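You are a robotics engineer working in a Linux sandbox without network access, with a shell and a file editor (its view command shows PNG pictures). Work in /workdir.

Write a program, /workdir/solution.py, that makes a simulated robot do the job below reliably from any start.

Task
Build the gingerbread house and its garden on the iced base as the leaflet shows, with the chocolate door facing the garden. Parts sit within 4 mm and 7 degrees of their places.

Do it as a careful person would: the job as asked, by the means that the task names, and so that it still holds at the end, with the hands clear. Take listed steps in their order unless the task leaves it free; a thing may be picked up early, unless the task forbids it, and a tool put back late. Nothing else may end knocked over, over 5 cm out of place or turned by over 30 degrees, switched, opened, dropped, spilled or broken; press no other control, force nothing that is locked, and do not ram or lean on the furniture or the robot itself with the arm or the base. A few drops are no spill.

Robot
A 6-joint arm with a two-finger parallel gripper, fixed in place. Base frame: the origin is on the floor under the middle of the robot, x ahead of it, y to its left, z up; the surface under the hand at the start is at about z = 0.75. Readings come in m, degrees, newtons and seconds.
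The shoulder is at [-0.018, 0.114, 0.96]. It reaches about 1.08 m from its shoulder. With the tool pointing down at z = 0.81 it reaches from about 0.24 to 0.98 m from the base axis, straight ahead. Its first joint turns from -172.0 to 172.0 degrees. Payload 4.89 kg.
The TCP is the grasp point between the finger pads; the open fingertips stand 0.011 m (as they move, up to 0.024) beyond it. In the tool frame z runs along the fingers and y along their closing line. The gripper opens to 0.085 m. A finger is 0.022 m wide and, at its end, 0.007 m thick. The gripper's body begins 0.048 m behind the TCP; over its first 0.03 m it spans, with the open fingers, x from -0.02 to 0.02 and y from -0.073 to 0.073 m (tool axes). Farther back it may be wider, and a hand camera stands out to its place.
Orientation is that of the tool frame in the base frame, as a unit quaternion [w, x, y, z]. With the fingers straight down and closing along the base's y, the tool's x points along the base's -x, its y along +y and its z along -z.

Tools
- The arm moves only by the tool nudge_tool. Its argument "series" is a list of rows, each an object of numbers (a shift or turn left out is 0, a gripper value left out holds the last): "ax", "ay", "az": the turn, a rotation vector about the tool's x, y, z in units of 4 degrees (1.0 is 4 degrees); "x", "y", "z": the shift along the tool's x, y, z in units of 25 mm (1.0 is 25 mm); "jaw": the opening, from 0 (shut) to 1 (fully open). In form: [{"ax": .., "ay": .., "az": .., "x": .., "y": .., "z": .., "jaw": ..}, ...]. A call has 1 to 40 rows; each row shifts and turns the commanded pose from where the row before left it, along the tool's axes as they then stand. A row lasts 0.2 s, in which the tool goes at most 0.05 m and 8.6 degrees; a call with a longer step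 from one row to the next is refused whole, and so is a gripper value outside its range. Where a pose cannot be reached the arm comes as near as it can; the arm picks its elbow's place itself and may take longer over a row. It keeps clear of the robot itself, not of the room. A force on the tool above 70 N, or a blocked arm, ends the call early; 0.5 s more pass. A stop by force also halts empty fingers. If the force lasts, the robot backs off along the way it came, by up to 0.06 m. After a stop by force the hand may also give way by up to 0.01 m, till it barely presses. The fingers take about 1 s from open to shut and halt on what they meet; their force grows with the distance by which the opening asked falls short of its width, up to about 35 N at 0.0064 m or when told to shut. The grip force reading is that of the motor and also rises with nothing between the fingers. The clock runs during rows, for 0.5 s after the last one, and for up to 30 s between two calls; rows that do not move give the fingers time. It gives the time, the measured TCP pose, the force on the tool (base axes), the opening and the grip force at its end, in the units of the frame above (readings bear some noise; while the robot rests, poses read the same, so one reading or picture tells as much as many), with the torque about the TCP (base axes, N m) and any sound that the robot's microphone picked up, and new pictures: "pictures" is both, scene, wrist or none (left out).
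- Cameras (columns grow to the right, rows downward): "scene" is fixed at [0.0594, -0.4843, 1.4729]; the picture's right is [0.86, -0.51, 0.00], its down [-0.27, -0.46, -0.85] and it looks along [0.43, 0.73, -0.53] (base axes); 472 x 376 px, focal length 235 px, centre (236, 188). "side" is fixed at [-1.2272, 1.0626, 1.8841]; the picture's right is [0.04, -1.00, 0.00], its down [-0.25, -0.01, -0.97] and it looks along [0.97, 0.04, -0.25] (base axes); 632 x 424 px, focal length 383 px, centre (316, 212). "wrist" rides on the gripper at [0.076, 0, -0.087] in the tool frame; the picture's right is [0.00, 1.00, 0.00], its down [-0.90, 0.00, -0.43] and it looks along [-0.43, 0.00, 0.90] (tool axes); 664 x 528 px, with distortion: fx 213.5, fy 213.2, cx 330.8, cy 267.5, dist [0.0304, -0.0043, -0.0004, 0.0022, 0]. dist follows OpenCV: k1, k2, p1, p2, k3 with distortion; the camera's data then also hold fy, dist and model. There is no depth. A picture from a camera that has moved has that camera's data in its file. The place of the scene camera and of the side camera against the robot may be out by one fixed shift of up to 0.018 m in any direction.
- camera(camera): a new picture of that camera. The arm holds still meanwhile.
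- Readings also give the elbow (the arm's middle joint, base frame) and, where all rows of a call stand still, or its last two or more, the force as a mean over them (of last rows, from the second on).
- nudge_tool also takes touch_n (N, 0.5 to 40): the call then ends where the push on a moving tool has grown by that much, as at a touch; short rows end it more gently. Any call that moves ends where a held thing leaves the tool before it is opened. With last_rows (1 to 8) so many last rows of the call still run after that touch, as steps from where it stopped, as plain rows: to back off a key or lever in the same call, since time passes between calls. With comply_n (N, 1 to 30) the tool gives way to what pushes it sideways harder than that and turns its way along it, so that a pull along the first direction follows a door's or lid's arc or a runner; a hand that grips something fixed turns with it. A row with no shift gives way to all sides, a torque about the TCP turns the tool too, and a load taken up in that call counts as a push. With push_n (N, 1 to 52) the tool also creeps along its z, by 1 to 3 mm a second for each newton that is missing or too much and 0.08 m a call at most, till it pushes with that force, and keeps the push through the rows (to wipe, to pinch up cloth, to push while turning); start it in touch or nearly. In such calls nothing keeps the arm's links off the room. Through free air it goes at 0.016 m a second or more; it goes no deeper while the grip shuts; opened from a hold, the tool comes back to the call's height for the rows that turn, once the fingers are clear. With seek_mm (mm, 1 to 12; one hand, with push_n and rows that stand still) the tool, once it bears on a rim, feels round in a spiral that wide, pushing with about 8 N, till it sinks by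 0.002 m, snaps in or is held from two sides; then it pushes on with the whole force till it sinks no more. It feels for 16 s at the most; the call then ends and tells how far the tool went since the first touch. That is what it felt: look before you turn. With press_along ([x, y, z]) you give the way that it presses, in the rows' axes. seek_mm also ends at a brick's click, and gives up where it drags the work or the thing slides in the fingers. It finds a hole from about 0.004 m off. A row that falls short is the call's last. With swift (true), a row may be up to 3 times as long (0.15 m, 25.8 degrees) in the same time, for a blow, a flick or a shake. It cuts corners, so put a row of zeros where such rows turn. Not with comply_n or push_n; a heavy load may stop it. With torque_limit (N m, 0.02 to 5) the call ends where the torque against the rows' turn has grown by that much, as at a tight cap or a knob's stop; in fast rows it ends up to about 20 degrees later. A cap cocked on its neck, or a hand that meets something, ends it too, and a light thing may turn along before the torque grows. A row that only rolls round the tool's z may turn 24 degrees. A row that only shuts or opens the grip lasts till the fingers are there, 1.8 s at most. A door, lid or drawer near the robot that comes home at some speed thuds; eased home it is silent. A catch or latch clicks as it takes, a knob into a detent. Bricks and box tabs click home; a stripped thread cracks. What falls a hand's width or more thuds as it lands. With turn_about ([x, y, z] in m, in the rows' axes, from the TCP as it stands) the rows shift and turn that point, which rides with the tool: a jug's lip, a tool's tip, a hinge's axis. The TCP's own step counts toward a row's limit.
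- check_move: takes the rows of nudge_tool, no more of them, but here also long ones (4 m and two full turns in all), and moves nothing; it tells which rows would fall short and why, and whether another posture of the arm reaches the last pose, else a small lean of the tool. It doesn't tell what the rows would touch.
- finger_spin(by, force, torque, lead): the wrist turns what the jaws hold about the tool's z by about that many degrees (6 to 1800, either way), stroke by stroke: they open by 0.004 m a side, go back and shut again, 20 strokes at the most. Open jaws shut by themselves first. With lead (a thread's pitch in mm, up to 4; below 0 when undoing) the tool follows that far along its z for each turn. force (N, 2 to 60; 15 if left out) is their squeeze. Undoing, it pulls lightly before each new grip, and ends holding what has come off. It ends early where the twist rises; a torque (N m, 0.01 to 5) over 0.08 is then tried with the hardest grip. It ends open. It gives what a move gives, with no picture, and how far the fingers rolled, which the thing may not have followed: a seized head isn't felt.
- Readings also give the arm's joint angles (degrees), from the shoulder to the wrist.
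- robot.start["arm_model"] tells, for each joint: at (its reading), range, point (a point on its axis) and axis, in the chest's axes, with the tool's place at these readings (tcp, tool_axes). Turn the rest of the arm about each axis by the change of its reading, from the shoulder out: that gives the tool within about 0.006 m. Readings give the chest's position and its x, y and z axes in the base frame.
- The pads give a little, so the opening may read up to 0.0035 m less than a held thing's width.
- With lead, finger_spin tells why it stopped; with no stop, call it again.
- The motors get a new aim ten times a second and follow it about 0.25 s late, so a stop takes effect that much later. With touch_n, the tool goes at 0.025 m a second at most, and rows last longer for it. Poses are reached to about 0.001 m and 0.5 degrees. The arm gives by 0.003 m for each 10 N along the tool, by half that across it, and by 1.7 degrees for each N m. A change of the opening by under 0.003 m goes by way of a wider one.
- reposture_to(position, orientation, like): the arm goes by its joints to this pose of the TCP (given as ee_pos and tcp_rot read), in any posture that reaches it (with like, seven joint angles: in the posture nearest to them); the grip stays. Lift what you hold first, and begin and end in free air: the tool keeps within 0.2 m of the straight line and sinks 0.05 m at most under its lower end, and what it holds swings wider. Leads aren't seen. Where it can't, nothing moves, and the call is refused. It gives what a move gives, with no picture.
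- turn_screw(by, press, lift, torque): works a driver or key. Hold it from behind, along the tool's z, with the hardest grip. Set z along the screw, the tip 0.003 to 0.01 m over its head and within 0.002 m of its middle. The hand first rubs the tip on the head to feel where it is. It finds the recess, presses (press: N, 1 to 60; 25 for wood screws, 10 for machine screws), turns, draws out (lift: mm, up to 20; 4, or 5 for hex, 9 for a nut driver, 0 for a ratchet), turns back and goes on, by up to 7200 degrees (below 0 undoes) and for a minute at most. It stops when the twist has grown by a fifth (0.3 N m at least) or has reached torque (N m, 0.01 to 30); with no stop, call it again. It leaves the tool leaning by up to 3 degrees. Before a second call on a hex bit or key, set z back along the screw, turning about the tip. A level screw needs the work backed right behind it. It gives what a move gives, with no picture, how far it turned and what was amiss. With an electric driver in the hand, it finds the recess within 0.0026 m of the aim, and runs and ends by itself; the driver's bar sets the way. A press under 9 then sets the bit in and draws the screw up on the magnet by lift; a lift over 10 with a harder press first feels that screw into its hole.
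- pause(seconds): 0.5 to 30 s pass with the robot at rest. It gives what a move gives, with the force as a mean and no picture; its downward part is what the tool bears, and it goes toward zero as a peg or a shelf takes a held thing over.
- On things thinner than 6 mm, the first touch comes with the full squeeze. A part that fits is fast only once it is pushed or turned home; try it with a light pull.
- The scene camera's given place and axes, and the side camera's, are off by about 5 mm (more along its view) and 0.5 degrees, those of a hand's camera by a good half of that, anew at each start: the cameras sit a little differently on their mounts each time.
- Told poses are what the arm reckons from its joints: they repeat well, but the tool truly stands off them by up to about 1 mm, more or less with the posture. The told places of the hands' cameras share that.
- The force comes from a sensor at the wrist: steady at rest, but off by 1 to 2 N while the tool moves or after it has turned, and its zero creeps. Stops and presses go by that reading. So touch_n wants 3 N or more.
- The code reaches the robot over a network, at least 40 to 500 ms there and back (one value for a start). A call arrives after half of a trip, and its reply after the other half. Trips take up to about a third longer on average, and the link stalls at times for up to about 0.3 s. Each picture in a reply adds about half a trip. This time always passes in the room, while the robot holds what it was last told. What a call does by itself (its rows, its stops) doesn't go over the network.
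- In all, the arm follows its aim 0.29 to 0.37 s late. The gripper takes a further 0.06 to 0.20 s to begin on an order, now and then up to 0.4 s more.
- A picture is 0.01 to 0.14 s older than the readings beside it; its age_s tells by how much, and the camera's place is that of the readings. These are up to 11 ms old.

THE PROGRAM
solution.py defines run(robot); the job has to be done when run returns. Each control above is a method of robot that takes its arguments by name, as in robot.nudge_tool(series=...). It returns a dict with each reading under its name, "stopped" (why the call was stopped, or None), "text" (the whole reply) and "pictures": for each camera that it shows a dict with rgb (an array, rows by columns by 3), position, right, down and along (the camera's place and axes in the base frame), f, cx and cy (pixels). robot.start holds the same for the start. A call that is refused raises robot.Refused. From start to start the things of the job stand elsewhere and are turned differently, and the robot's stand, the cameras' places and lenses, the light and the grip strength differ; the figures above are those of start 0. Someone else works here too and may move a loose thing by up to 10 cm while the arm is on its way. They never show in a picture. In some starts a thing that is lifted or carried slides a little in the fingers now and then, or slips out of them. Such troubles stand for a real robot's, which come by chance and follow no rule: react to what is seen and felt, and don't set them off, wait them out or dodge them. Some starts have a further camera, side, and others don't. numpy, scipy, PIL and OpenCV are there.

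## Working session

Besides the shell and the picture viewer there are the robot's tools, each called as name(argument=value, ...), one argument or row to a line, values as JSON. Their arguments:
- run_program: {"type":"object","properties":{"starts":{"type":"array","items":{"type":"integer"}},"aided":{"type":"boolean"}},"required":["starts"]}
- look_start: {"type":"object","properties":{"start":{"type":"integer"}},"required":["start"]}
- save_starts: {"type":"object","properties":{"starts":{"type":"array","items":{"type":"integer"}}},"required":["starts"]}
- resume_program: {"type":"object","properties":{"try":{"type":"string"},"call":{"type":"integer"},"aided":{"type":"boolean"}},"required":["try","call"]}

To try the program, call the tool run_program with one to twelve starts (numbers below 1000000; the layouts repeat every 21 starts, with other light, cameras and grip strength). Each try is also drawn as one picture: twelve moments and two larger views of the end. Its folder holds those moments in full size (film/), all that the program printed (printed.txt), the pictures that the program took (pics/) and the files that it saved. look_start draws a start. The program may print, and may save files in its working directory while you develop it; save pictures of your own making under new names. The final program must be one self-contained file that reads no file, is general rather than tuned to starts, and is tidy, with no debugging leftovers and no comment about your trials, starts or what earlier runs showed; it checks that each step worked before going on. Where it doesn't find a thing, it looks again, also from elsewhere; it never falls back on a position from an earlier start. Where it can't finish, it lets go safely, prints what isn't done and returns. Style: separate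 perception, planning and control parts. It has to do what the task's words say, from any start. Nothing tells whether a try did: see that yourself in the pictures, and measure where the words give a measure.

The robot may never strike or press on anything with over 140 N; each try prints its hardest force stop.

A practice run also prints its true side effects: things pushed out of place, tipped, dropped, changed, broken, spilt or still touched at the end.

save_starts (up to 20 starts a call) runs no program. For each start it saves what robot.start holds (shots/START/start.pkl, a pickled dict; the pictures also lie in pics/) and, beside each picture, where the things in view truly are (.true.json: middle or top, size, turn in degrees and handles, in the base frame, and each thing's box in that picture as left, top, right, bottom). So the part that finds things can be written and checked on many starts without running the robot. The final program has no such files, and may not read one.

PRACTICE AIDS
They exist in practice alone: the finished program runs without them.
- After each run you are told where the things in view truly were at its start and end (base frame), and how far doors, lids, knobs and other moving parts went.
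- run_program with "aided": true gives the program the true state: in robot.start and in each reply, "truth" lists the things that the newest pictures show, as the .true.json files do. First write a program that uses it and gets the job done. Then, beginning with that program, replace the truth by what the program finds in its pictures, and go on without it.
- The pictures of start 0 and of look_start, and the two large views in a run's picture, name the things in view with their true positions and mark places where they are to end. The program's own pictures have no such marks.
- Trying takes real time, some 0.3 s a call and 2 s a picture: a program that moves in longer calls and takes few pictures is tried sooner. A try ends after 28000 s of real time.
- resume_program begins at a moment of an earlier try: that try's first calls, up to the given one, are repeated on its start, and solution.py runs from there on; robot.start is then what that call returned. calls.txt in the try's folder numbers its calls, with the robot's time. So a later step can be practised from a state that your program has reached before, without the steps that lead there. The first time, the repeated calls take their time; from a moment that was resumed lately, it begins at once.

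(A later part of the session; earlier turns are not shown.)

View /tmp/a.png

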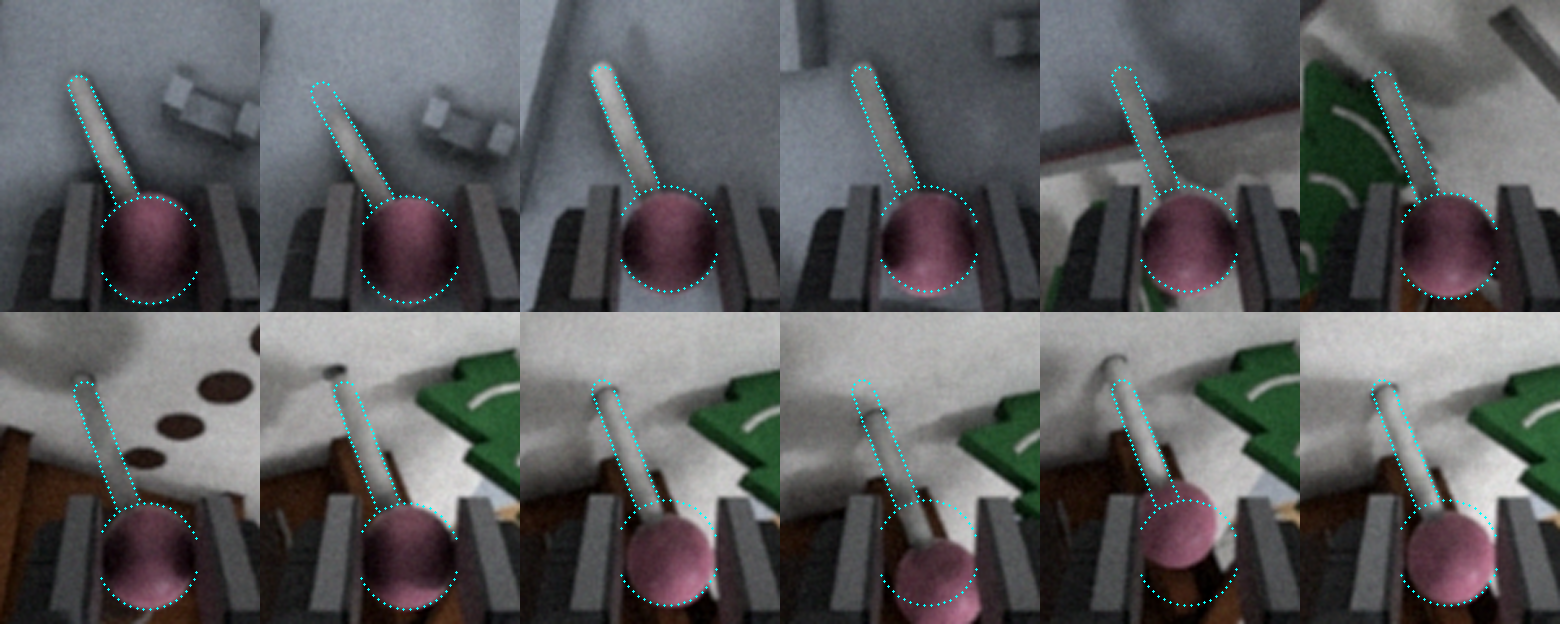

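```bash
cd /workdir/src; wc -l *.py; cat 20_kit.py
```

```text
   256 10_geometry.py
   274 20_kit.py
   274 30_perception.py
   376 35_parts.py
   344 40_planning.py
   109 50_control.py
   412 60_job.py
    43 90_debug.py
  2088 total


# ======================================================================================== the hand

FULL_OPENING, SHOVING = 0.085, 0.006     # openings
CAMERA_BODY = Shape(Prism([(37, -145), (37, -120), (62, -92), (91, -78), (106, -112)], -18, 18))
WRIST_JOINT, WRIST_LENGTH = Capsule(130).skin(8 * MM), 0.242
DOWN = turn(y=180)


def hand(x, y, z, heading, lean=0.0):
    """A tool pose.  The camera looks toward `heading`; `lean` swings the fingers that way."""
    return shift(x, y, z) @ turn(z=heading) @ turn(y=-lean) @ DOWN


def heading_of(tool):
    return bearing(-(inv(swing([0, 0, -1], tool[:3, 2])) @ tool)[:3, 0])


def withdrawn(tool, distance):
    """The tool pose from which the fingers come to a grip, and to which they leave it."""
    return shift(z=distance) @ tool if abs(tool[2, 1]) < 0.1 else tool @ shift(z=-distance)


def fingertip(opening):
    """How far the fingertips stand beyond the TCP."""
    return np.sqrt(0.0575 ** 2 - (opening / 2 - 0.0057) ** 2) - 0.033


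@lru_cache(None)
def gripper(opening):
    """The gripper's shape in the tool frame."""
    h, t = opening / 2 / MM, fingertip(opening) / MM
    knuckle = np.interp(opening, [0, 0.04, 0.085], [55, 61, 62]), np.interp(opening, [0, 0.085], [-63, -87])
    finger = [(h, t), (h + 8, t), (h + 14, t - 22), (h + 15, t - 37), (h, t - 37)]
    joint = [(h, t - 37), (h + 20, t - 37), (h + 32, t - 47), (knuckle[0] + 7, knuckle[1] + 3),
             (knuckle[0] + 5, knuckle[1] - 7), (20, -90), (7, -78), (h, t - 50)]
    link = [(h + 1, t - 40), (h + 14, t - 40), (20, -78), (7, -78)]
    prisms = [Prism(ring(0, 0, 78, 12), -190, -66, LYING), block(0, 0, 38, 36, -66, -50),
              block(-48, 0, 21, 44, -135, -85)]
    for side in (-1, 1):
        for outline, half in ((finger, 11), (joint, 14), (link, 19.5)):
            prisms.append(Prism([(side * y, z) for y, z in outline], -half, half, SIDEWAYS))
    return Shape(*prisms)


@dataclass(frozen=True)
class Pinch:
    """How the fingers close on a part.  Lengths are in millimetres."""
    width: float         # of the part there
    asked: float         # the opening to ask for; less could crush the part
    snug: float          # the widest opening at which it is held well
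    firm: float = 0.0    # the least grip force, in newtons, with which it is
    run_up: tuple = (4, 7)       # the least and the most play from which to close on it anew

    def opening(self, play):
        return round(min((self.width + play) * MM, FULL_OPENING), 4)


@dataclass(eq=False)
class Grip:
    """A way to hold a part."""
    tool: np.ndarray     # in the part's frame
    pinch: Pinch
    cost: float
    final: bool          # whether the part can be set into its place with it


def grip_at(frame, pinch, heading, lean=0, aside=0, depth=0, cost=0.0, final=False):
    """The grip from the frame's +z side whose fingertips end `depth` millimetres past its origin."""
    reach = shift(aside * MM, 0, depth * MM - fingertip(pinch.width * MM))
    return Grip(frame @ hand(0, 0, 0, heading, lean) @ reach, pinch, cost, final)


# ======================================================================================= kit model

BASE_HEIGHT = 0.776                      # of the iced top over the floor, roughly
BOARD, TABLE = -18 * MM, -26 * MM        # in the kit frame
SLOT = -11.4 * MM                        # the floor of the base's slots and holes
ROOM_WALL = 0.44                         # its x in the kit frame
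PITCH = 38.0                             # of the roof
BALL_RADIUS, STICK = 12 * MM, 50 * MM    # of a cake pop; the stick is counted from the ball's middle
POP_AXIS = np.linspace(0, [0, 0, -STICK], 27)

BASE = Shape(block(0, 0, 240, 250, -18, 0))
BASE_SLOTS = [oblong(side * x, y, width, length) for side in (-1, 1)
              for x, y, width, length in ((43, 40, 9.1, 126.6), (86, -50, 21.6, 9.1), (62, -103, 61.6, 9.1))]
BASE_HOLES = [ring(side * 36, -58, 6.8, 8) for side in (-1, 1)]
BASE_PATH = [ring(0, -28 - 24 * k, 15.9, 16) for k in range(4)]
RACKS = -180, -225, -275, -325, 180, 225, 275, 320
POP_STAND = [(x * MM, -50 * MM, -16 * MM) for x in (220, 280)]
POP_HOLES = [(x * MM, -58 * MM, SLOT) for x in (-36, 36)]
FIXTURES = Shape(block(250, -50, 100, 28, -18, -4),
                 *[block(x, y, 8, 6, -18, -4) for x in (205, 295) for y in (-139, -121)],
                 *[block(x + side * 7, 55, 5, 50, -18, -7) for x in RACKS for side in (-1, 1)])
LEAFLET = Shape(Prism([(158, -26), (250, 245), (420, 245), (420, -26)], -300, 300, SIDEWAYS))

UPRIGHT, POP_LYING = np.eye(4), turn(y=-79)
FLAT, ON_END = [turn(x=90), turn(x=-90)], [turn(y=90), turn(y=-90)]


@dataclass(eq=False)
class Kind:
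    """A kind of part.  Lengths are in millimetres."""
    name: str
    shape: Shape
    tint: tuple          # its shares of red and green under white light
    grips: list
    stances: list        # how it can rest on a level surface
    lead_in: float       # the way that it goes into its place
    foot: tuple          # a point that has to meet its place exactly, and so has its mirror image
    leeway: float = 0.6  # by how much the foot may miss and yet go in
    stray: tuple = (4, 2, 0.5, 0.3, 0.3, 1.5)    # how it may be off where it stands: shifts and turns in its own axes
    slide: tuple = (4, 0.05, 4, 0.05, 5, 0.05)   # how it may move in the fingers, in the tool's axes

    @property
    def feet(self):
        return np.multiply(self.foot, [[1, 1, 1], [-1, -1, 1]]) * MM


def on_slope(down, up):
    """The point of a gable that is `down` its slope from the apex and `up` off that slope."""
    c, s = np.cos(np.radians(PITCH)), np.sin(np.radians(PITCH))
    return down * c + up * s, 101 - down * s + up * c


def clear_of(shape, grip):
    """Whether the open fingers come to a grip on a plate without landing on it."""
    points = apply(grip.tool, gripper(grip.pinch.opening(5)).skin)
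    return not shape.solids[0].covers(points[np.abs(points[:, 1]) < 4 * MM, ::2]).any()


def plate(name, half_outline, tint, faces, tips, edges, stances=(), **more):
    """A flat biscuit.  It is set into its place by its faces, with the fingertips at one of the heights `tips`, the
    lower the better.  Fallen over, it is taken by its `edges`, each given as a point (x, z), the closing line's angle
    to z there, and the pinch."""
    shape = Shape(Prism(mirrored(half_outline), -4, 4))
    grips = [grip_at(shift(z=tip * MM), faces, heading, cost=(tip - tips[0]) / 2.5, final=True)
             for tip, heading in grid(tips, (0, 180))]
    for way, depth, heading in grid(np.arange(0, 360, 22.5), (30, 20), (0, 180)):
        frame = shape.middle @ turn(y=way)
        points = apply(inv(frame), shape.skin)
        rim = points[np.abs(points[:, 0]) < 11 * MM, 2].max() / MM
        grips.append(grip_at(frame, faces, heading, depth=depth - rim, cost=7 - depth / 5))
    bites = [(lean, bite) for lean, bite in grid((-48, -38, 0, 38, 48), (6.3, 4.8, 3.3)) if bite > 4 or not lean]
    for rank, ((x, z), way, pinch) in enumerate(edges):
        for face, side, (lean, bite), heading in product((0, 180), (1, -1)[:1 + bool(x)], bites, (0, 180)):
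            frame = turn(z=face) @ shift(side * x * MM, (bite - 4) * MM, z * MM) @ turn(y=side * way) @ turn(x=90)
            tries = (grip_at(frame, pinch, heading, lean, aside - 11 * np.sign(lean), cost=1 + rank + 4 * (6.3 - bite))
                     for aside in (0, 2, -2, 5, -5))
            grips += islice((grip for grip in tries if clear_of(shape, grip)), 1)
    return Kind(name, shape, tint, grips, [UPRIGHT, *stances, *FLAT], **more)


def pop_grips(pinch):
    """Grips on the ball.  They are all a little askew to the stick, because a square one holds poorly.

    A lying pop can only be stood up if it is taken aslant from behind, with its stick on the camera's side.  A
    standing one is taken in the same way from any side, which keeps the hand off the house and the trees."""
    bites = [(0, aside, 9, 0.5 + abs(aside) / 4) for aside in (-6, 0, 6)]
    bites += [(side * lean, -side * aside, depth, cost) for side in (-1, 1) for lean, aside, depth, cost in
              ((22, 4, 7.5, 0.8), (36, 4, 7.5, 0.6), (44, 4, 7.5, 0), (52, 4, 7.5, 1), (44, 0, 4, 9))]
    grips = []
    for heading, side, (skew, price), (lean, aside, depth, cost) in product(
            (0, 180), (-1, 1), ((12, 0.4), (22, 0), (34, 0.8), (46, 2)), bites):
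        grip = grip_at(inv(POP_LYING), pinch, heading + side * skew, lean, aside, depth, cost + price)
        x, y, z = apply(inv(grip.tool), POP_AXIS).T / MM
        if not ((np.abs(x) < 13) & (np.abs(y) > 7.5) & (z < fingertip(pinch.width * MM) / MM + 2)).any():
            grips.append(replace(grip, final=heading == 180 and grip.tool[2, 2] < -0.64 and depth > 5))
    return grips + [replace(grip, tool=turn(z=spin) @ grip.tool, cost=grip.cost + 1)
                    for grip in grips if grip.final and grip.cost in (0, 1) for spin in range(15, 360, 15)]


GINGER = 0.51, 0.305
HEAVY, LIGHT, LUG = Pinch(8, 7.6, 8.3, 2.6, (2, 3)), Pinch(8, 7.6, 8.3, 1.6, (2, 3)), Pinch(13.3, 9.5, 13.6, 5)
WALL = plate("wall", [(61, 0), (62.5, 1.5), (62.5, 73), (49.8, 73), (47.7, 70.5), (47.7, 38), (38.3, 38), (38.3, 70.5),
                      (36.6, 73)],
             GINGER, HEAVY, (33, 40, 46, 50, 55), [((x, 36.5), 0, Pinch(73, 66.5, 73, 2.5)) for x in (24, 0, 56)],
             ON_END, lead_in=12, foot=(61, 0, 0))
GABLE = plate("gable", [(36, 0), (38.3, 3), (38.3, 28), (47.7, 28), (47.7, 3), (50, 0), (62.5, 0), (62.5, 52.2),
                        on_slope(53.6, 0), on_slope(53.6, 8), on_slope(52.3, 11.7), on_slope(42.5, 11.7),
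                        on_slope(40.4, 8), on_slope(40.4, 0), (0, 101)],
              GINGER, HEAVY, (59, 67, 75), [(on_slope(47, 7.5), 90 + PITCH, LUG)], lead_in=62, foot=(43, 0, 0))
TREE = plate("tree", [(10, 0), (10, 19), (26, 19), (12.3, 41), (19.5, 41), (6.3, 61), (12.7, 61), (0, 82)],
             (0.25, 0.475), LIGHT, (55,),
             [((0, z), 90, Pinch(width, width - 3, width, 1.6)) for z, width in ((41, 39), (61, 25.4), (19, 52))],
             lead_in=12, foot=(10, 0, 0))
FENCE = plate("fence", [(28.5, 0), (30, 1.5), (30, 38.5), (24, 45), (18, 38.5), (18, 28), (14, 28), (14, 38.5), (8, 45),
                        (2, 38.5), (2, 28)],
              (0.445, 0.355), LIGHT, (17, 25),
              [((0, 27), 90, Pinch(60, 56.5, 60, 1.6)), ((0, 14), 90, Pinch(60, 56.5, 60, 1.6)),
               *[((x, 22.5), 0, Pinch(45, 42, 45, 1.6)) for x in (0, 16)]], lead_in=12, foot=(29, 0, 0))
PLATES = WALL, GABLE, TREE, FENCE
KNOB = Shape(Prism(ring(0, 0, 22, 12), 8, 28, LYING))
ROOF = Kind("roof panel", Shape(block(0, 0, 92, 136, 0, 8), rough=KNOB.solids), GINGER,
            [grip_at(shift(z=11 * MM), Pinch(22, 19, 22.6, 3), heading, final=heading % 180 == 90)
             for heading in range(0, 360, 45)],
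            [UPRIGHT], lead_in=11, foot=(0, 43, 0), stray=(4, 4, 0.7, 0.3, 0.3, 3), slide=(3, 0.5, 3, 2, 5, 5))
CANDY = Kind("candy stick", Shape(Prism(ring(0, 0, 12), -65, 65)), (0.6, 0.19),
             [grip_at(shift(y=along * MM), Pinch(12, 10.1, 12.3, 1.5), heading, depth=2.5, cost=abs(along) / 8,
                      final=abs(along) <= 35) for along, heading in grid(np.arange(-56, 57, 7), (90, 270))],
             [UPRIGHT], lead_in=4, foot=(0, 20, -6), stray=(4, 4, 0.7, 0.3, 0.01, 3), slide=(6, 0.2, 3, 0.01, 5, 0.5))
POP = Kind("cake pop", Shape(Capsule(24), Capsule(6, 47)), (0.42, 0.26),
           pop_grips(Pinch(23.2, 21.8, 22.5, 0.35)), [POP_LYING], lead_in=12, foot=(0, 0, -50),
           stray=(1.5, 1.5, 0.6, 2, 2, 0.01), leeway=2.5)
BALL = replace(POP, shape=Shape(Capsule(24)))
HELD_POP = replace(POP, shape=Shape(Capsule(23.2), Capsule(5.8, 47)))      # off the board it looks a little smaller
SET_BALL = replace(POP, shape=Shape(Capsule(23.5)))


def stands(pose):
    return angle_between(pose[:3, 2], [0, 0, 1]) < 3


def in_socket(middle, base):
    """The pose of a pop with its ball at `middle` if it stands in its stand or in a hole of the base, else None."""
    for socket in [*POP_STAND, *apply(base, POP_HOLES)]:
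        if np.linalg.norm(middle - socket - [0, 0, STICK]) < 10 * MM:
            return shift(*socket) @ swing([0, 0, 1], middle - socket) @ shift(z=STICK)
    return None


def settled(kind, pose):
    """A pose as seen, evened out by what is known of how such a part rests."""
    if kind is POP and pose[2, 2] < 0.97:
        pose = pose @ turn(z=bearing(pose[2]))
    if kind is CANDY:        # it is round, so its z is free to point away from what it lies on
        on_roof = 0.05 < pose[2, 3] < 0.104 and abs(pose[2, 1]) < 0.4
        away = turn(y=np.sign(pose[0, 3]) * PITCH * on_roof)[:3, 2] @ pose[:3, :3]
        pose = pose @ turn(y=bearing(away[[2, 0]]))
    if kind is ROOF and pose[2, 2] < 0:      # its outline does not tell which side the knob is on
        pose = pose @ shift(z=8 * MM) @ turn(x=180)
    middle = shift(*(pose @ kind.shape.middle)[:3, 3])
    for stance in kind.stances:
        up = pose[:3, :3] @ stance[2, :3]
        even = middle @ swing(up, [0, 0, 1]) @ inv(middle) @ pose
        gap = min(apply(even, kind.shape.skin)[:, 2].min() - np.array([TABLE, BOARD, 0]), key=abs)
        if angle_between(up, [0, 0, 1]) < 4 and abs(gap) < 1.5 * MM:
            return shift(z=-gap) @ even
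    return pose


@dataclass(eq=False)
class Part:
    """A part, where it is thought to be, and the poses on the base in which it would sit right."""
    kind: Kind
    pose: np.ndarray
    seats: list
    missing: bool = False        # then its pose only tells where to look first
    seated: bool = False
    misses: int = 0              # of its place
    bias: np.ndarray = field(default_factory=lambda: np.zeros(3))    # what they have taught about where to aim
    settings: int = 0            # how often it was let go there
    failed: list = field(default_factory=list)   # the grips that did not hold it


def leaflet():
    """The parts in the order of building.  Their first poses only tell where to look for them."""
    def at(x, y, z, yaw=0):
        return shift(x * MM, y * MM, z * MM) @ turn(z=yaw)

    def spun(seat, count=2):
        return [seat @ turn(z=360 * k / count) for k in range(count)]

    racks, sides = iter(at(x, 55, -18, 90) for x in RACKS), (1, -1)
    (eave, height), floor = on_slope(47, 0), SLOT / MM
    return [*[Part(WALL, next(racks), spun(at(43 * side, 40, floor, 90))) for side in sides],
            Part(GABLE, next(racks), [at(0, -3, 0)]), Part(GABLE, next(racks), spun(at(0, 83, 0))),
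            *[Part(ROOF, at(x, -110, -18), spun(at(eave * side, 40, height) @ turn(y=PITCH * side)))
              for x, side in zip((-195, -320), sides)],
            Part(CANDY, at(250, -130, -6, 90), spun(at(0, 40, 108.8))),
            *[Part(TREE, next(racks), spun(at(-86 * side, -50, floor))) for side in sides],
            *[Part(POP, at(200, -100, 0), spun(shift(*hole) @ shift(z=STICK), 24), missing=True) for hole in POP_HOLES],
            *[Part(FENCE, next(racks), spun(at(-62 * side, -103, floor))) for side in sides]]
```

```bash
cd /workdir/src; cat 40_planning.py
```

```text
# ======================================================================================== planning

class Trouble(Exception):
    """A step did not work."""


class Hopeless(Exception):
    """A part is past saving."""


class Kinematics:
    """The arm's joints, from the model in the first reading.  Poses are in the robot's frame."""

    def __init__(self, start):
        model = start["arm_model"]
        real = np.any(model["axis"], axis=1)
        self.points = np.add(model["point"], start["chest position"])[real]
        self.axes, self.rest, self.limits = (np.array(model[key])[real] for key in ("axis", "at", "range"))
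        self.tool = reading_pose(start)

    def forward(self, angles):
        """The tool's pose, and each joint's point and axis."""
        T, joints = np.eye(4), []
        for point, axis, change in zip(self.points, self.axes, angles - self.rest):
            joints.append((apply(T, point), T[:3, :3] @ axis))
            T = T @ shift(*point) @ turn(*axis * change) @ shift(*-point)
        return T @ self.tool, *np.swapaxes(joints, 0, 1)

    def inverse(self, pose, reserve=0.0):
        """The joint angles for a pose, or None if they do not keep `reserve` away from their limits."""
        angles = self.rest.copy()
        for _ in range(40):
            tool, points, axes = self.forward(angles)
            error = np.r_[pose[:3, 3] - tool[:3, 3], np.radians(rotvec(pose @ inv(tool)))]
            if np.linalg.norm(error) < 1e-6:
                angles[-1] = wrap(angles[-1])
                within = np.abs(angles - self.limits.mean(1)) < np.ptp(self.limits, 1) / 2 - reserve
                return angles if within.all() else None
            jacobian = np.c_[np.cross(axes, tool[:3, 3] - points), axes].T
            change = np.degrees(np.linalg.lstsq(jacobian, error, rcond=1e-3)[0])
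            angles += change / max(1.0, np.abs(change).max() / 25)
            angles[2] = max(angles[2], 1.0)      # the elbow stays bent the same way
        return None

    def glide(self, start, end, stride, swivel):
        """Poses on the way to `end`: the TCP goes straight, and the tool turns as the joints would turn it."""
        distance, angle = apart(start, end)
        if distance < stride and angle < swivel:
            return [end]
        a, b = self.inverse(start, -5), self.inverse(end, -5)
        if a is None or b is None:
            raise Trouble("the arm does not reach there")
        turned = lambda count: [self.forward(angles)[0] for angles in np.linspace(a, b, count + 1)]
        rate = 8 * max(apart(p, q)[1] for p, q in pairwise(turned(8)))
        poses = turned(int(max(distance / stride, rate / swivel)) + 1)
        for pose, point in zip(poses, np.linspace(start[:3, 3], end[:3, 3], len(poses))):
            pose[:3, 3] = point
        return poses[1:-1] + [end]


def raised(pose, height):
    return shift(z=max(0.0, height - pose[2, 3])) @ pose


def legs(route, length):
    """The route in pieces of about this length; a degree of turning counts as a millimetre and a half."""
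    progress = np.cumsum([0, *(np.dot(apart(a, b), [1, 1.5 * MM]) for a, b in pairwise(route))])
    pieces = progress * np.ceil(progress[-1] / length) // (progress[-1] + MM)
    return np.split(np.array(route), np.flatnonzero(np.diff(pieces)) + 1)


def nudge(misses):
    """Where to aim after so many misses, along and across in leeways: a spiral round the reckoned place."""
    angle = np.radians(137.5) * (misses - 1)
    return np.sqrt(misses % 12) * np.array([-0.6 * np.cos(angle), 0.3 * np.sin(angle)])


@dataclass
class Plan:
    """How to take a part up, and where to set it down if it cannot go straight to its place."""
    grip: Grip
    opening: float
    cost: float
    rest: np.ndarray = None


class Planner:
    """Chooses grips, seats and routes that keep the hand clear of the things, given as (shape, pose), the base and
    the fixtures first."""

    RISKS = {12: 0, 7: 0, 4: 4, 2: 11, 1: 16}    # the cost of each margin, in millimetres
    DETOUR = 16                                  # the cost of setting a part down on the way
    SHOVE = 31                                   # the cost of pushing it into the open first
    CORNER, SIZE = np.array([-700, -600]), np.array([1400, 1200])    # of the height maps, whose cells are millimetres
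    BENDS = grid((0, -0.12, 0.12), (0, -0.12, -0.24, 0.12), [0])

    def __init__(self, kinematics, kit, things):
        self.kinematics, self.kit = kinematics, kit
        (_, base), _, *things = things
        self.floor, heights = (np.full(self.SIZE, level, np.float32) for level in (TABLE, -1.0))
        levels = [(oblong(0, -20, 760, 340), np.eye(4), BOARD), (oblong(0, 0, 240, 250), base, 0.0)]
        levels += [(outline, base, SLOT) for outline in BASE_SLOTS]
        levels += [(outline, base, 0.8 * MM) for outline in BASE_PATH]
        levels += [(fixture.corners / MM, np.eye(4), fixture.far) for fixture in FIXTURES.solids]
        for outline, pose, level in levels:
            corners = self.cells(apply(pose, np.insert(outline, 2, 0, axis=1) * MM))
            cv2.fillConvexPoly(self.floor, np.array(corners[::-1], np.int32).T.copy(), level)
        for shape, pose in [*things, (LEAFLET, np.eye(4))]:
            points = apply(pose, shape.skin)
            np.maximum.at(heights, self.cells(points), points[:, 2])
        widen = lambda relief, by: cv2.dilate(relief, disc(2 * by + 1))
        self.hollows = -widen(-self.floor, 4)
        self.reliefs = {margin: np.maximum(widen(self.floor, margin) + 0.8 * MM,
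                                           widen(heights, margin) + margin * MM / 2) for margin in self.RISKS}

    def cells(self, points):
        cells = np.round(points[..., :2] / MM).astype(int) - self.CORNER
        return tuple(np.moveaxis(np.clip(cells, 0, self.SIZE - 1), -1, 0))

    def overlap(self, points, margin):
        """How far the points would have to rise to be clear by the margin."""
        return (self.reliefs[margin][self.cells(points)] - points[..., 2]).max(-1)

    def body(self, tool, opening, reserve):
        """Points on the hand and the wrist; None if the pose is not in reach with this reserve (1 is ample, 0 none)."""
        angles = self.kinematics.inverse(self.kit @ tool, 7 * reserve)
        if angles is None:
            return None
        joints = self.kinematics.forward(angles)[1]
        wrist = [*apply(inv(self.kit), joints[3:5]), apply(tool, [0, 0, -WRIST_LENGTH])]
        points = np.vstack([apply(tool, gripper(opening).skin), apply(tool, CAMERA_BODY.skin),
                            *(joint + WRIST_JOINT for joint in wrist)])
        off_own_body = np.linalg.norm((joints[3] - joints[0])[:2]) > 0.162 + 0.018 * reserve
        return points if off_own_body and points[:, 0].max() < ROOM_WALL - 0.014 * reserve else None

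    def room(self, tool, opening):
        """The margin in millimetres that the hand has there and on its way in and out; -1 if that is out of reach."""
        if tool[2, 2] > -0.52:
            return -1
        if self.overlap(apply(tool, gripper(opening).skin), 1) > 0:
            return 0
        margin = max(self.RISKS)
        for distance, reserve in ((0, 1), (0.05, 0.7)):
            points = self.body(withdrawn(tool, distance), opening, reserve)
            if points is None:
                return -1
            margin = next((less for less in self.RISKS if less <= margin and self.overlap(points, less) <= 0), 0)
        return margin

    def viewpoint(self, view):
        """The view, raised or drawn toward the middle of the work till the arm can take it."""
        inward = unit(np.array([0, -0.04, view[2, 3]]) - view[:3, 3])
        for pull, rise in sorted(grid(np.arange(12), np.arange(5)), key=sum):
            if self.room(shift(*inward * 0.02 * pull + [0, 0, 0.025 * rise]) @ view, 0.04) >= 7:
                return shift(*inward * 0.02 * pull + [0, 0, 0.025 * rise]) @ view
        raise Trouble("there is no room to look")

    def route(self, start, end, opening, load=None, clearance=10 * MM):
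        """Waypoints that lead over everything.  A load, given as points in the tool frame, is kept low, so it is
        rather taken round things than over them."""
        stride, swivel, margin = (20 * MM, 6.5, 12) if load is None else (7 * MM, 4, 7)
        onward = self.kinematics.glide(self.kit @ start, self.kit @ end, stride, swivel)
        line = inv(self.kit) @ np.array([self.kit @ start, *onward])
        share = np.linspace(0, 1, len(line))[:, None]
        scale = min(1.0, apart(start, end)[0] / 0.25)
        ways = [steps(np.c_[3 * share * (1 - share) * ((1 - share) * a + share * b) * scale / MM, 0 * share * a]) @ line
                for a, b in product(self.BENDS, self.BENDS)]
        run = lambda way: np.r_[0, np.linalg.norm(np.diff(way[:, :2, 3], axis=0), axis=1).cumsum()]

        def cost(way):
            if load is None:
                return run(way)[-1]
            points = apply(way, load[::7])
            heights = points[..., 2].min(1) + self.overlap(points, 12) - BOARD
            off_board = np.maximum(-0.15 - points[..., 1].mean(1), 0)
            return np.diff(run(way)) @ (1 + (heights + 3 * off_board)[1:] / 0.03) + 5 * np.diff(run(way)).max()

        for way in sorted(ways, key=cost)[:60]:
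            needs = []
            for tool, gone in zip(way, run(way)):
                points = self.body(tool, opening, 0 if gone > 0.04 else -1)
                if points is None:
                    break
                points = points if load is None else np.vstack([points, apply(tool, load)])
                needs.append(tool[2, 3] + self.overlap(points, margin) + clearance)
            else:
                if load is None:
                    way[:, 2, 3] = np.maximum(way[:, 2, 3], max(needs))
                    return [*way[:-1:2], way[-1], end]
                needs[0], needs[-1] = max(needs[0], start[2, 3]), max(needs[-1], end[2, 3])
                way[:, 2, 3] = (maximum_filter1d(needs, 3) - 2 * np.abs(run(way)[:, None] - run(way))).max(1)
                return [*way, end]
        raise Trouble("there is no way there")

    def options(self, part, pose, grips):
        """The plans for taking a part at this pose with these grips, the best first."""
        plans = []
        for grip in grips:
            tool = pose @ grip.tool
            cost = grip.cost + abs(wrap(heading_of(tool) - 80)) / 90 + 6 * part.failed.count(grip)
            for play, tightness in ((12, 0), (7, 2.5), (5, 5)):
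                opening = grip.pinch.opening(play)
                margin = self.room(tool, opening)
                if margin > 0:
                    plans.append(Plan(grip, opening, cost + tightness + self.RISKS[margin]))
                if margin < 0 or margin >= 7:
                    break
        return sorted(plans, key=lambda plan: plan.cost)

    def free_places(self, kind, turned, spots, margin):
        """The poses at those spots where a part that is turned so can rest, with this margin all round."""
        turned = turned @ inv(kind.shape.middle)
        turned = shift(z=-apply(turned, kind.shape.skin)[:, 2].min()) @ turned
        points = spots[:, None] + apply(turned, kind.shape.skin[::3])
        levels = self.floor[self.cells(points)].max(1)
        borne = (levels[:, None] - self.hollows[self.cells(points)] < MM).mean(1)
        even = borne >= (0.7 if kind in PLATES and abs(turned[2, 1]) > 0.9 else 1)
        free = even & (levels >= BOARD - MM) & (self.overlap(points, margin) < levels + 2 * MM)
        return [shift(*spot[:2], level) @ turned for spot, level in zip(spots[free], levels[free])]

    def resting_places(self, kind, pose):
        """Free level places for a part in each of its stances, the most open and the nearest first."""
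        spots = grid(np.arange(-0.33, 0.28, 0.03), np.arange(-0.165, 0.11, 0.025), [0])
        around = np.insert(ring(0, 0, 0.1, 8) + ring(0, 0, 0.2, 12), 2, 0, axis=1)
        crowding = np.maximum(self.reliefs[12][self.cells(spots[:, None] + around)] - BOARD, 0).mean(1)
        spots = spots[np.argsort(crowding + 0.06 * np.linalg.norm(spots - pose[:3, 3], axis=1))]
        places = [entry for stance, yaw in product(kind.stances, range(0, 360, 45))
                  for entry in enumerate(self.free_places(kind, turn(z=yaw) @ stance, spots, 7)[:12:2])]
        return [place for _, place in sorted(places, key=lambda entry: entry[0])]

    def landing(self, kind, pose, grip):
        """The nearest place to stand a plate that is at this pose, with room for the hand and for some error."""
        spots = grid(np.arange(-0.35, 0.3, 0.008), np.arange(-0.17, 0.13, 0.008), [0])
        yaw = bearing(pose[:3, 0])
        places = [place for way in {yaw, yaw // 90 * 90, yaw // 90 * 90 + 90}
                  for place in self.free_places(kind, turn(z=way), spots, 12)]
        for place in sorted(places, key=lambda place: np.dot(apart(place, pose), [1, MM])):
            if self.room(shift(z=-6 * MM) @ place @ grip.tool, grip.pinch.opening(12)) >= 7:
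                return place
        raise Trouble("there is no room to set it down")

    def bed(self, pose, grip):
        """An open place to lay down a pop that is at this pose."""
        for place, spin in product(self.resting_places(POP, pose), range(0, 360, 15)):
            if self.room(place @ turn(z=spin) @ grip.tool, grip.pinch.opening(12)) >= 7:
                return place @ turn(z=spin)
        raise Trouble("there is no room to lay it down")

    def lift(self, kind, pose, grip):
        """Tool poses that take a gripped part off its resting place.

        A lying gable would swing down from its lug, so it is tipped up with its foot on the ground, as far as the
        hand has room."""
        if grip.pinch is not LUG:
            return [shift(*(pose[:3, 2] if pose[2, 2] > 0.7 else np.array([0, 0, 1])) * 14 * MM) @ pose @ grip.tool]
        hinge, tools = shift(*apply(pose, [0, np.sign(pose[2, 1]) * 4 * MM, 0])), []
        for angles in np.linspace(0, rotvec(swing(pose[:3, 2], [0, 0, 1])), 13)[1:]:
            tipped = hinge @ turn(*angles) @ inv(hinge) @ pose
            points = apply(tipped, kind.shape.skin)
            tool = shift(z=(self.floor[self.cells(points)] - points[:, 2]).max() + 1.5 * MM) @ tipped @ grip.tool
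            if tools and self.room(tool, LUG.opening(0)) < 1:
                break
            tools.append(tool)
        return tools

    def detour(self, part, pose):
        """The first move on the shortest way from an awkward pose to one from which the part can go to its place."""
        grips, places = part.kind.grips, self.resting_places(part.kind, pose)
        fits = lru_cache(None)(lambda i, grip: self.room(places[i] @ grip.tool, grip.pinch.opening(12)) >= 4)
        options, onward = self.options(part, pose, grips), [grip for grip in grips if grip.final and grip.cost < 2]
        for plan in options:
            if plan.grip.pinch is LUG:
                plan.cost += 3 * max(0, 9 - len(self.lift(part.kind, pose, plan.grip)))
        options.sort(key=lambda plan: plan.cost)
        for _ in range(3):
            useful = [i for i in range(len(places)) if any(fits(i, grip) for grip in onward)]
            for plan, i in product(options, useful):
                if fits(i, plan.grip):
                    return replace(plan, cost=plan.cost + self.DETOUR, rest=places[i])
            onward = [grip for grip in grips if grip.cost < 2 and any(fits(i, grip) for i in useful)]
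        return None

    def ready(self, kind, pose):
        """Whether a part rests so that, once gripped, it is known well enough to go straight to its place."""
        if kind is POP and pose[2, 2] < 0.97:
            level = np.ptp(self.floor[self.cells(apply(pose, POP_AXIS))]) < MM
            return level and abs(pose[2, 2] - POP_LYING[2, 2]) < 1e-4
        return kind not in PLATES or stands(pose)

    def take(self, part, seats):
        """The best plan for taking a part up; None if there is no room to."""
        grips = [grip for grip in part.kind.grips if grip.final] if self.ready(part.kind, part.pose) else []
        plans = self.options(part, part.pose, grips)[:8]
        for plan in plans:
            margin = max(self.room(seat @ plan.grip.tool, plan.grip.pinch.opening(7)) for seat in seats)
            plan.cost += self.RISKS.get(margin, 30) / 2
        plans = sorted(plans, key=lambda plan: plan.cost)[:1]
        if not plans or plans[0].cost > self.DETOUR + 8:
            plans += filter(None, [self.detour(part, part.pose)])
        return min(plans, key=lambda plan: plan.cost, default=None)

    def shove(self, part):
        """Two tool poses between which the fingertips push a lying part into the open; None if they cannot."""
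        points = apply(part.pose, part.kind.shape.skin)
        height = points[:, 2].max() - self.floor[self.cells(points)].min()
        if height > 0.045 or stands(part.pose) and part.kind in PLATES:
            return None
        centre, strokes = part.pose[:3, 3] if part.kind is POP else points.mean(0), []
        for length, way in grid((0.02, 0.035, 0.055), range(0, 360, 15)):
            frame = shift(*centre) @ turn(z=way)
            swept = points + np.arange(length, 4 * MM, -5 * MM)[:, None, None] * frame[:3, 0]
            if self.overlap(swept, 1).max() > 2 * MM:
                continue
            around = swept[0].mean(0) + np.insert(ring(0, 0, 0.07, 12) + ring(0, 0, 0.16, 12), 2, 0, axis=1)
            crowding = np.clip(self.reliefs[7][self.cells(around)] - points[:, 2].min(), 0, 0.03).mean() / MM
            crowding += min((risk for margin, risk in self.RISKS.items() if self.overlap(swept[0], margin) < 2 * MM),
                            default=20)
            x, y, z = apply(inv(frame), points).T
            for rise, heading in grid((0, 0.3, 0.55), range(0, 360, 90)):
                tip = rise * z.max()
                back = x[(np.abs(y) < 14 * MM) & (z > tip - 2 * MM)].min() - 14 * MM
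                stroke = [frame @ hand(back + gone, 0, tip + fingertip(SHOVING), heading)
                          for gone in (0, length + 3 * MM)]
                strokes.append((crowding + 100 * length + 4 * rise + abs(wrap(way + heading - 80)) / 90, stroke))
        for least in (4, 1):
            for _, (start, end) in sorted(strokes, key=lambda entry: entry[0]):
                if all(self.room(tool, SHOVING) >= least for tool in (start, (start + end) / 2, end)):
                    return start, end
        return None

    def seat(self, seats, held, opening):
        """The seat that leaves the hand most room and lets the camera see the base."""
        def merit(seat):
            tool = seat @ inv(held)
            room = self.room(tool, opening)
            view = np.cos(np.radians(heading_of(tool) - bearing([0, 0.06, 0] - seat[:3, 3])))
            return -np.inf if room < 0 else (room or -10) + 3 * view

        best = max(seats, key=merit)
        if merit(best) == -np.inf:
            raise Trouble("its place is out of reach")
        return best
```

```bash
cd /workdir/src; cat 50_control.py
```

```text
# ========================================================================================= control

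class Arm:
    """Moves the tool through poses in the kit frame and keeps the newest readings."""

    def __init__(self, robot):
        self.robot, self.reply, self.rig = robot, robot.start, Rig()
        self.kinematics = Kinematics(robot.start)
        self.commanded = reading_pose(robot.start)
        self.lost = False                # whether a held thing was reported to have left the fingers

    @property
    def pose(self):
        return inv(self.rig.kit) @ reading_pose(self.reply)

    @property
    def opening(self):
        return self.reply["width"]

    def shot(self):
        if "wrist" not in (self.reply.get("pictures") or {}):
            self.reply = {**self.reply, **self.robot.camera(camera="wrist")}
        return Shot(self.reply, self.rig)

    def nudge(self, rows, **options):
        try:
            self.reply = self.robot.nudge_tool(series=rows, **options)
        except self.robot.Refused as refusal:
            raise Trouble(f"a move was refused ({refusal})") from refusal
        self.lost |= "left the tool" in (self.reply["stopped"] or "")
        if self.reply["stopped"] or "out of reach" in self.reply["text"]:
            self.commanded = reading_pose(self.reply)
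            return False
        return True

    def move(self, *poses, stride=0.04, swivel=7.0, opening=None, look=False, **options):
        """Goes through the poses, at most `stride` and `swivel` to a row; tells whether nothing stopped it."""
        path = [self.commanded]
        for pose in poses:
            path += self.kinematics.glide(path[-1], self.rig.kit @ pose, stride, swivel)
        steps = [inv(a) @ b for a, b in pairwise(path + path[-1:] * 2)]
        rows = [dict(zip(("x", "y", "z", "ax", "ay", "az"), map(float, np.r_[d[:3, 3] / 0.025, rotvec(d) / 4])))
                for d in steps]
        if opening is not None:
            rows[0]["jaw"] = float(opening / FULL_OPENING)
        for first in range(0, len(rows), 40):
            if look and first + 40 >= len(rows):
                options["pictures"] = "wrist"
            if not self.nudge(rows[first:first + 40], **options):
                return False
        reached = reading_pose(self.reply)
        if apart(path[0], path[-1])[0] > 10 * MM:
            path[-1] = path[-1] @ turn(*rotvec(inv(path[-1]) @ reached) / 3)
        distance, angle = apart(path[-1], reached)
        self.commanded = reached if angle > 2 else shift(*reached[:3, 3] - path[-1][:3, 3]) @ path[-1]
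        return distance < 6 * MM

    def align(self, pose, points, way):
        """Comes to the pose along `way` again and again, till the points (tool frame) stand a hair from their aims.

        The arm moves in steps of about a millimetre, so each coming ends a little differently."""
        aim, free = pose, np.array(self.reply["wrist_force"])
        for count in range(14):
            self.move(shift(*-2 * MM * way) @ aim, aim)
            if np.linalg.norm(self.reply["wrist_force"] - free) > 4:
                self.advance(-10 * MM * way)
                raise Trouble("the hand has met something")
            errors = apply(self.pose, points) - apply(pose, points)
            if np.linalg.norm(np.cross(errors, way), axis=1).max() < (0.33 + 0.025 * count) * MM:
                break
            aim = shift(*self.pose[:3, 3] - pose[:3, 3] - errors.mean(0)) @ pose
        note("   align", count, errors.mean(0) * 1000, np.linalg.norm(np.cross(errors, way), axis=1).max() * 1000)

    def advance(self, offset, **options):
        """Shifts the tool from where it is."""
        return self.move(shift(*offset) @ inv(self.rig.kit) @ self.commanded, **options)

    def grip(self, *openings):
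        self.nudge([{"jaw": float(opening / FULL_OPENING)} for opening in openings])

    def holds(self, pinch, force):
        """Whether the fingers are on the part with this force.  A close call is settled by more readings."""
        readings = [self.reply["gripper_force"]]
        while force and abs(np.mean(readings) - force) < 0.5 and len(readings) < 4:
            readings.append(self.robot.pause(seconds=0.5)["gripper_force"])
        return self.opening <= pinch.snug * MM and np.mean(readings) >= force

    def squeeze(self, pinch):
        """Closes on a part till it is held well; tells whether it is.

        The fingers end up to a millimetre off what is asked.  Asking for less could crush the part, so they open
        a little and close again instead; less is only asked where they have met nothing."""
        asked = pinch.asked
        for count in range(18):
            self.lost = False
            play = np.interp(count * 0.77 % 1, [0, 1], pinch.run_up)
            self.grip(*[pinch.opening(play)] * (count > 0), asked * MM)
            if "crash" in self.reply["text"]:
                raise Hopeless("it broke")
            if not self.lost and self.holds(pinch, pinch.firm * np.clip(1.4 - count / 15, 0.6, 1)):
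                return True
            slack = self.reply["gripper_force"] < pinch.firm / 2
            if slack and self.opening < min(asked + 0.25, pinch.width - 0.6) * MM:
                asked -= 0.3
                if self.opening < (pinch.width - 2.5) * MM:
                    break
        return False
```

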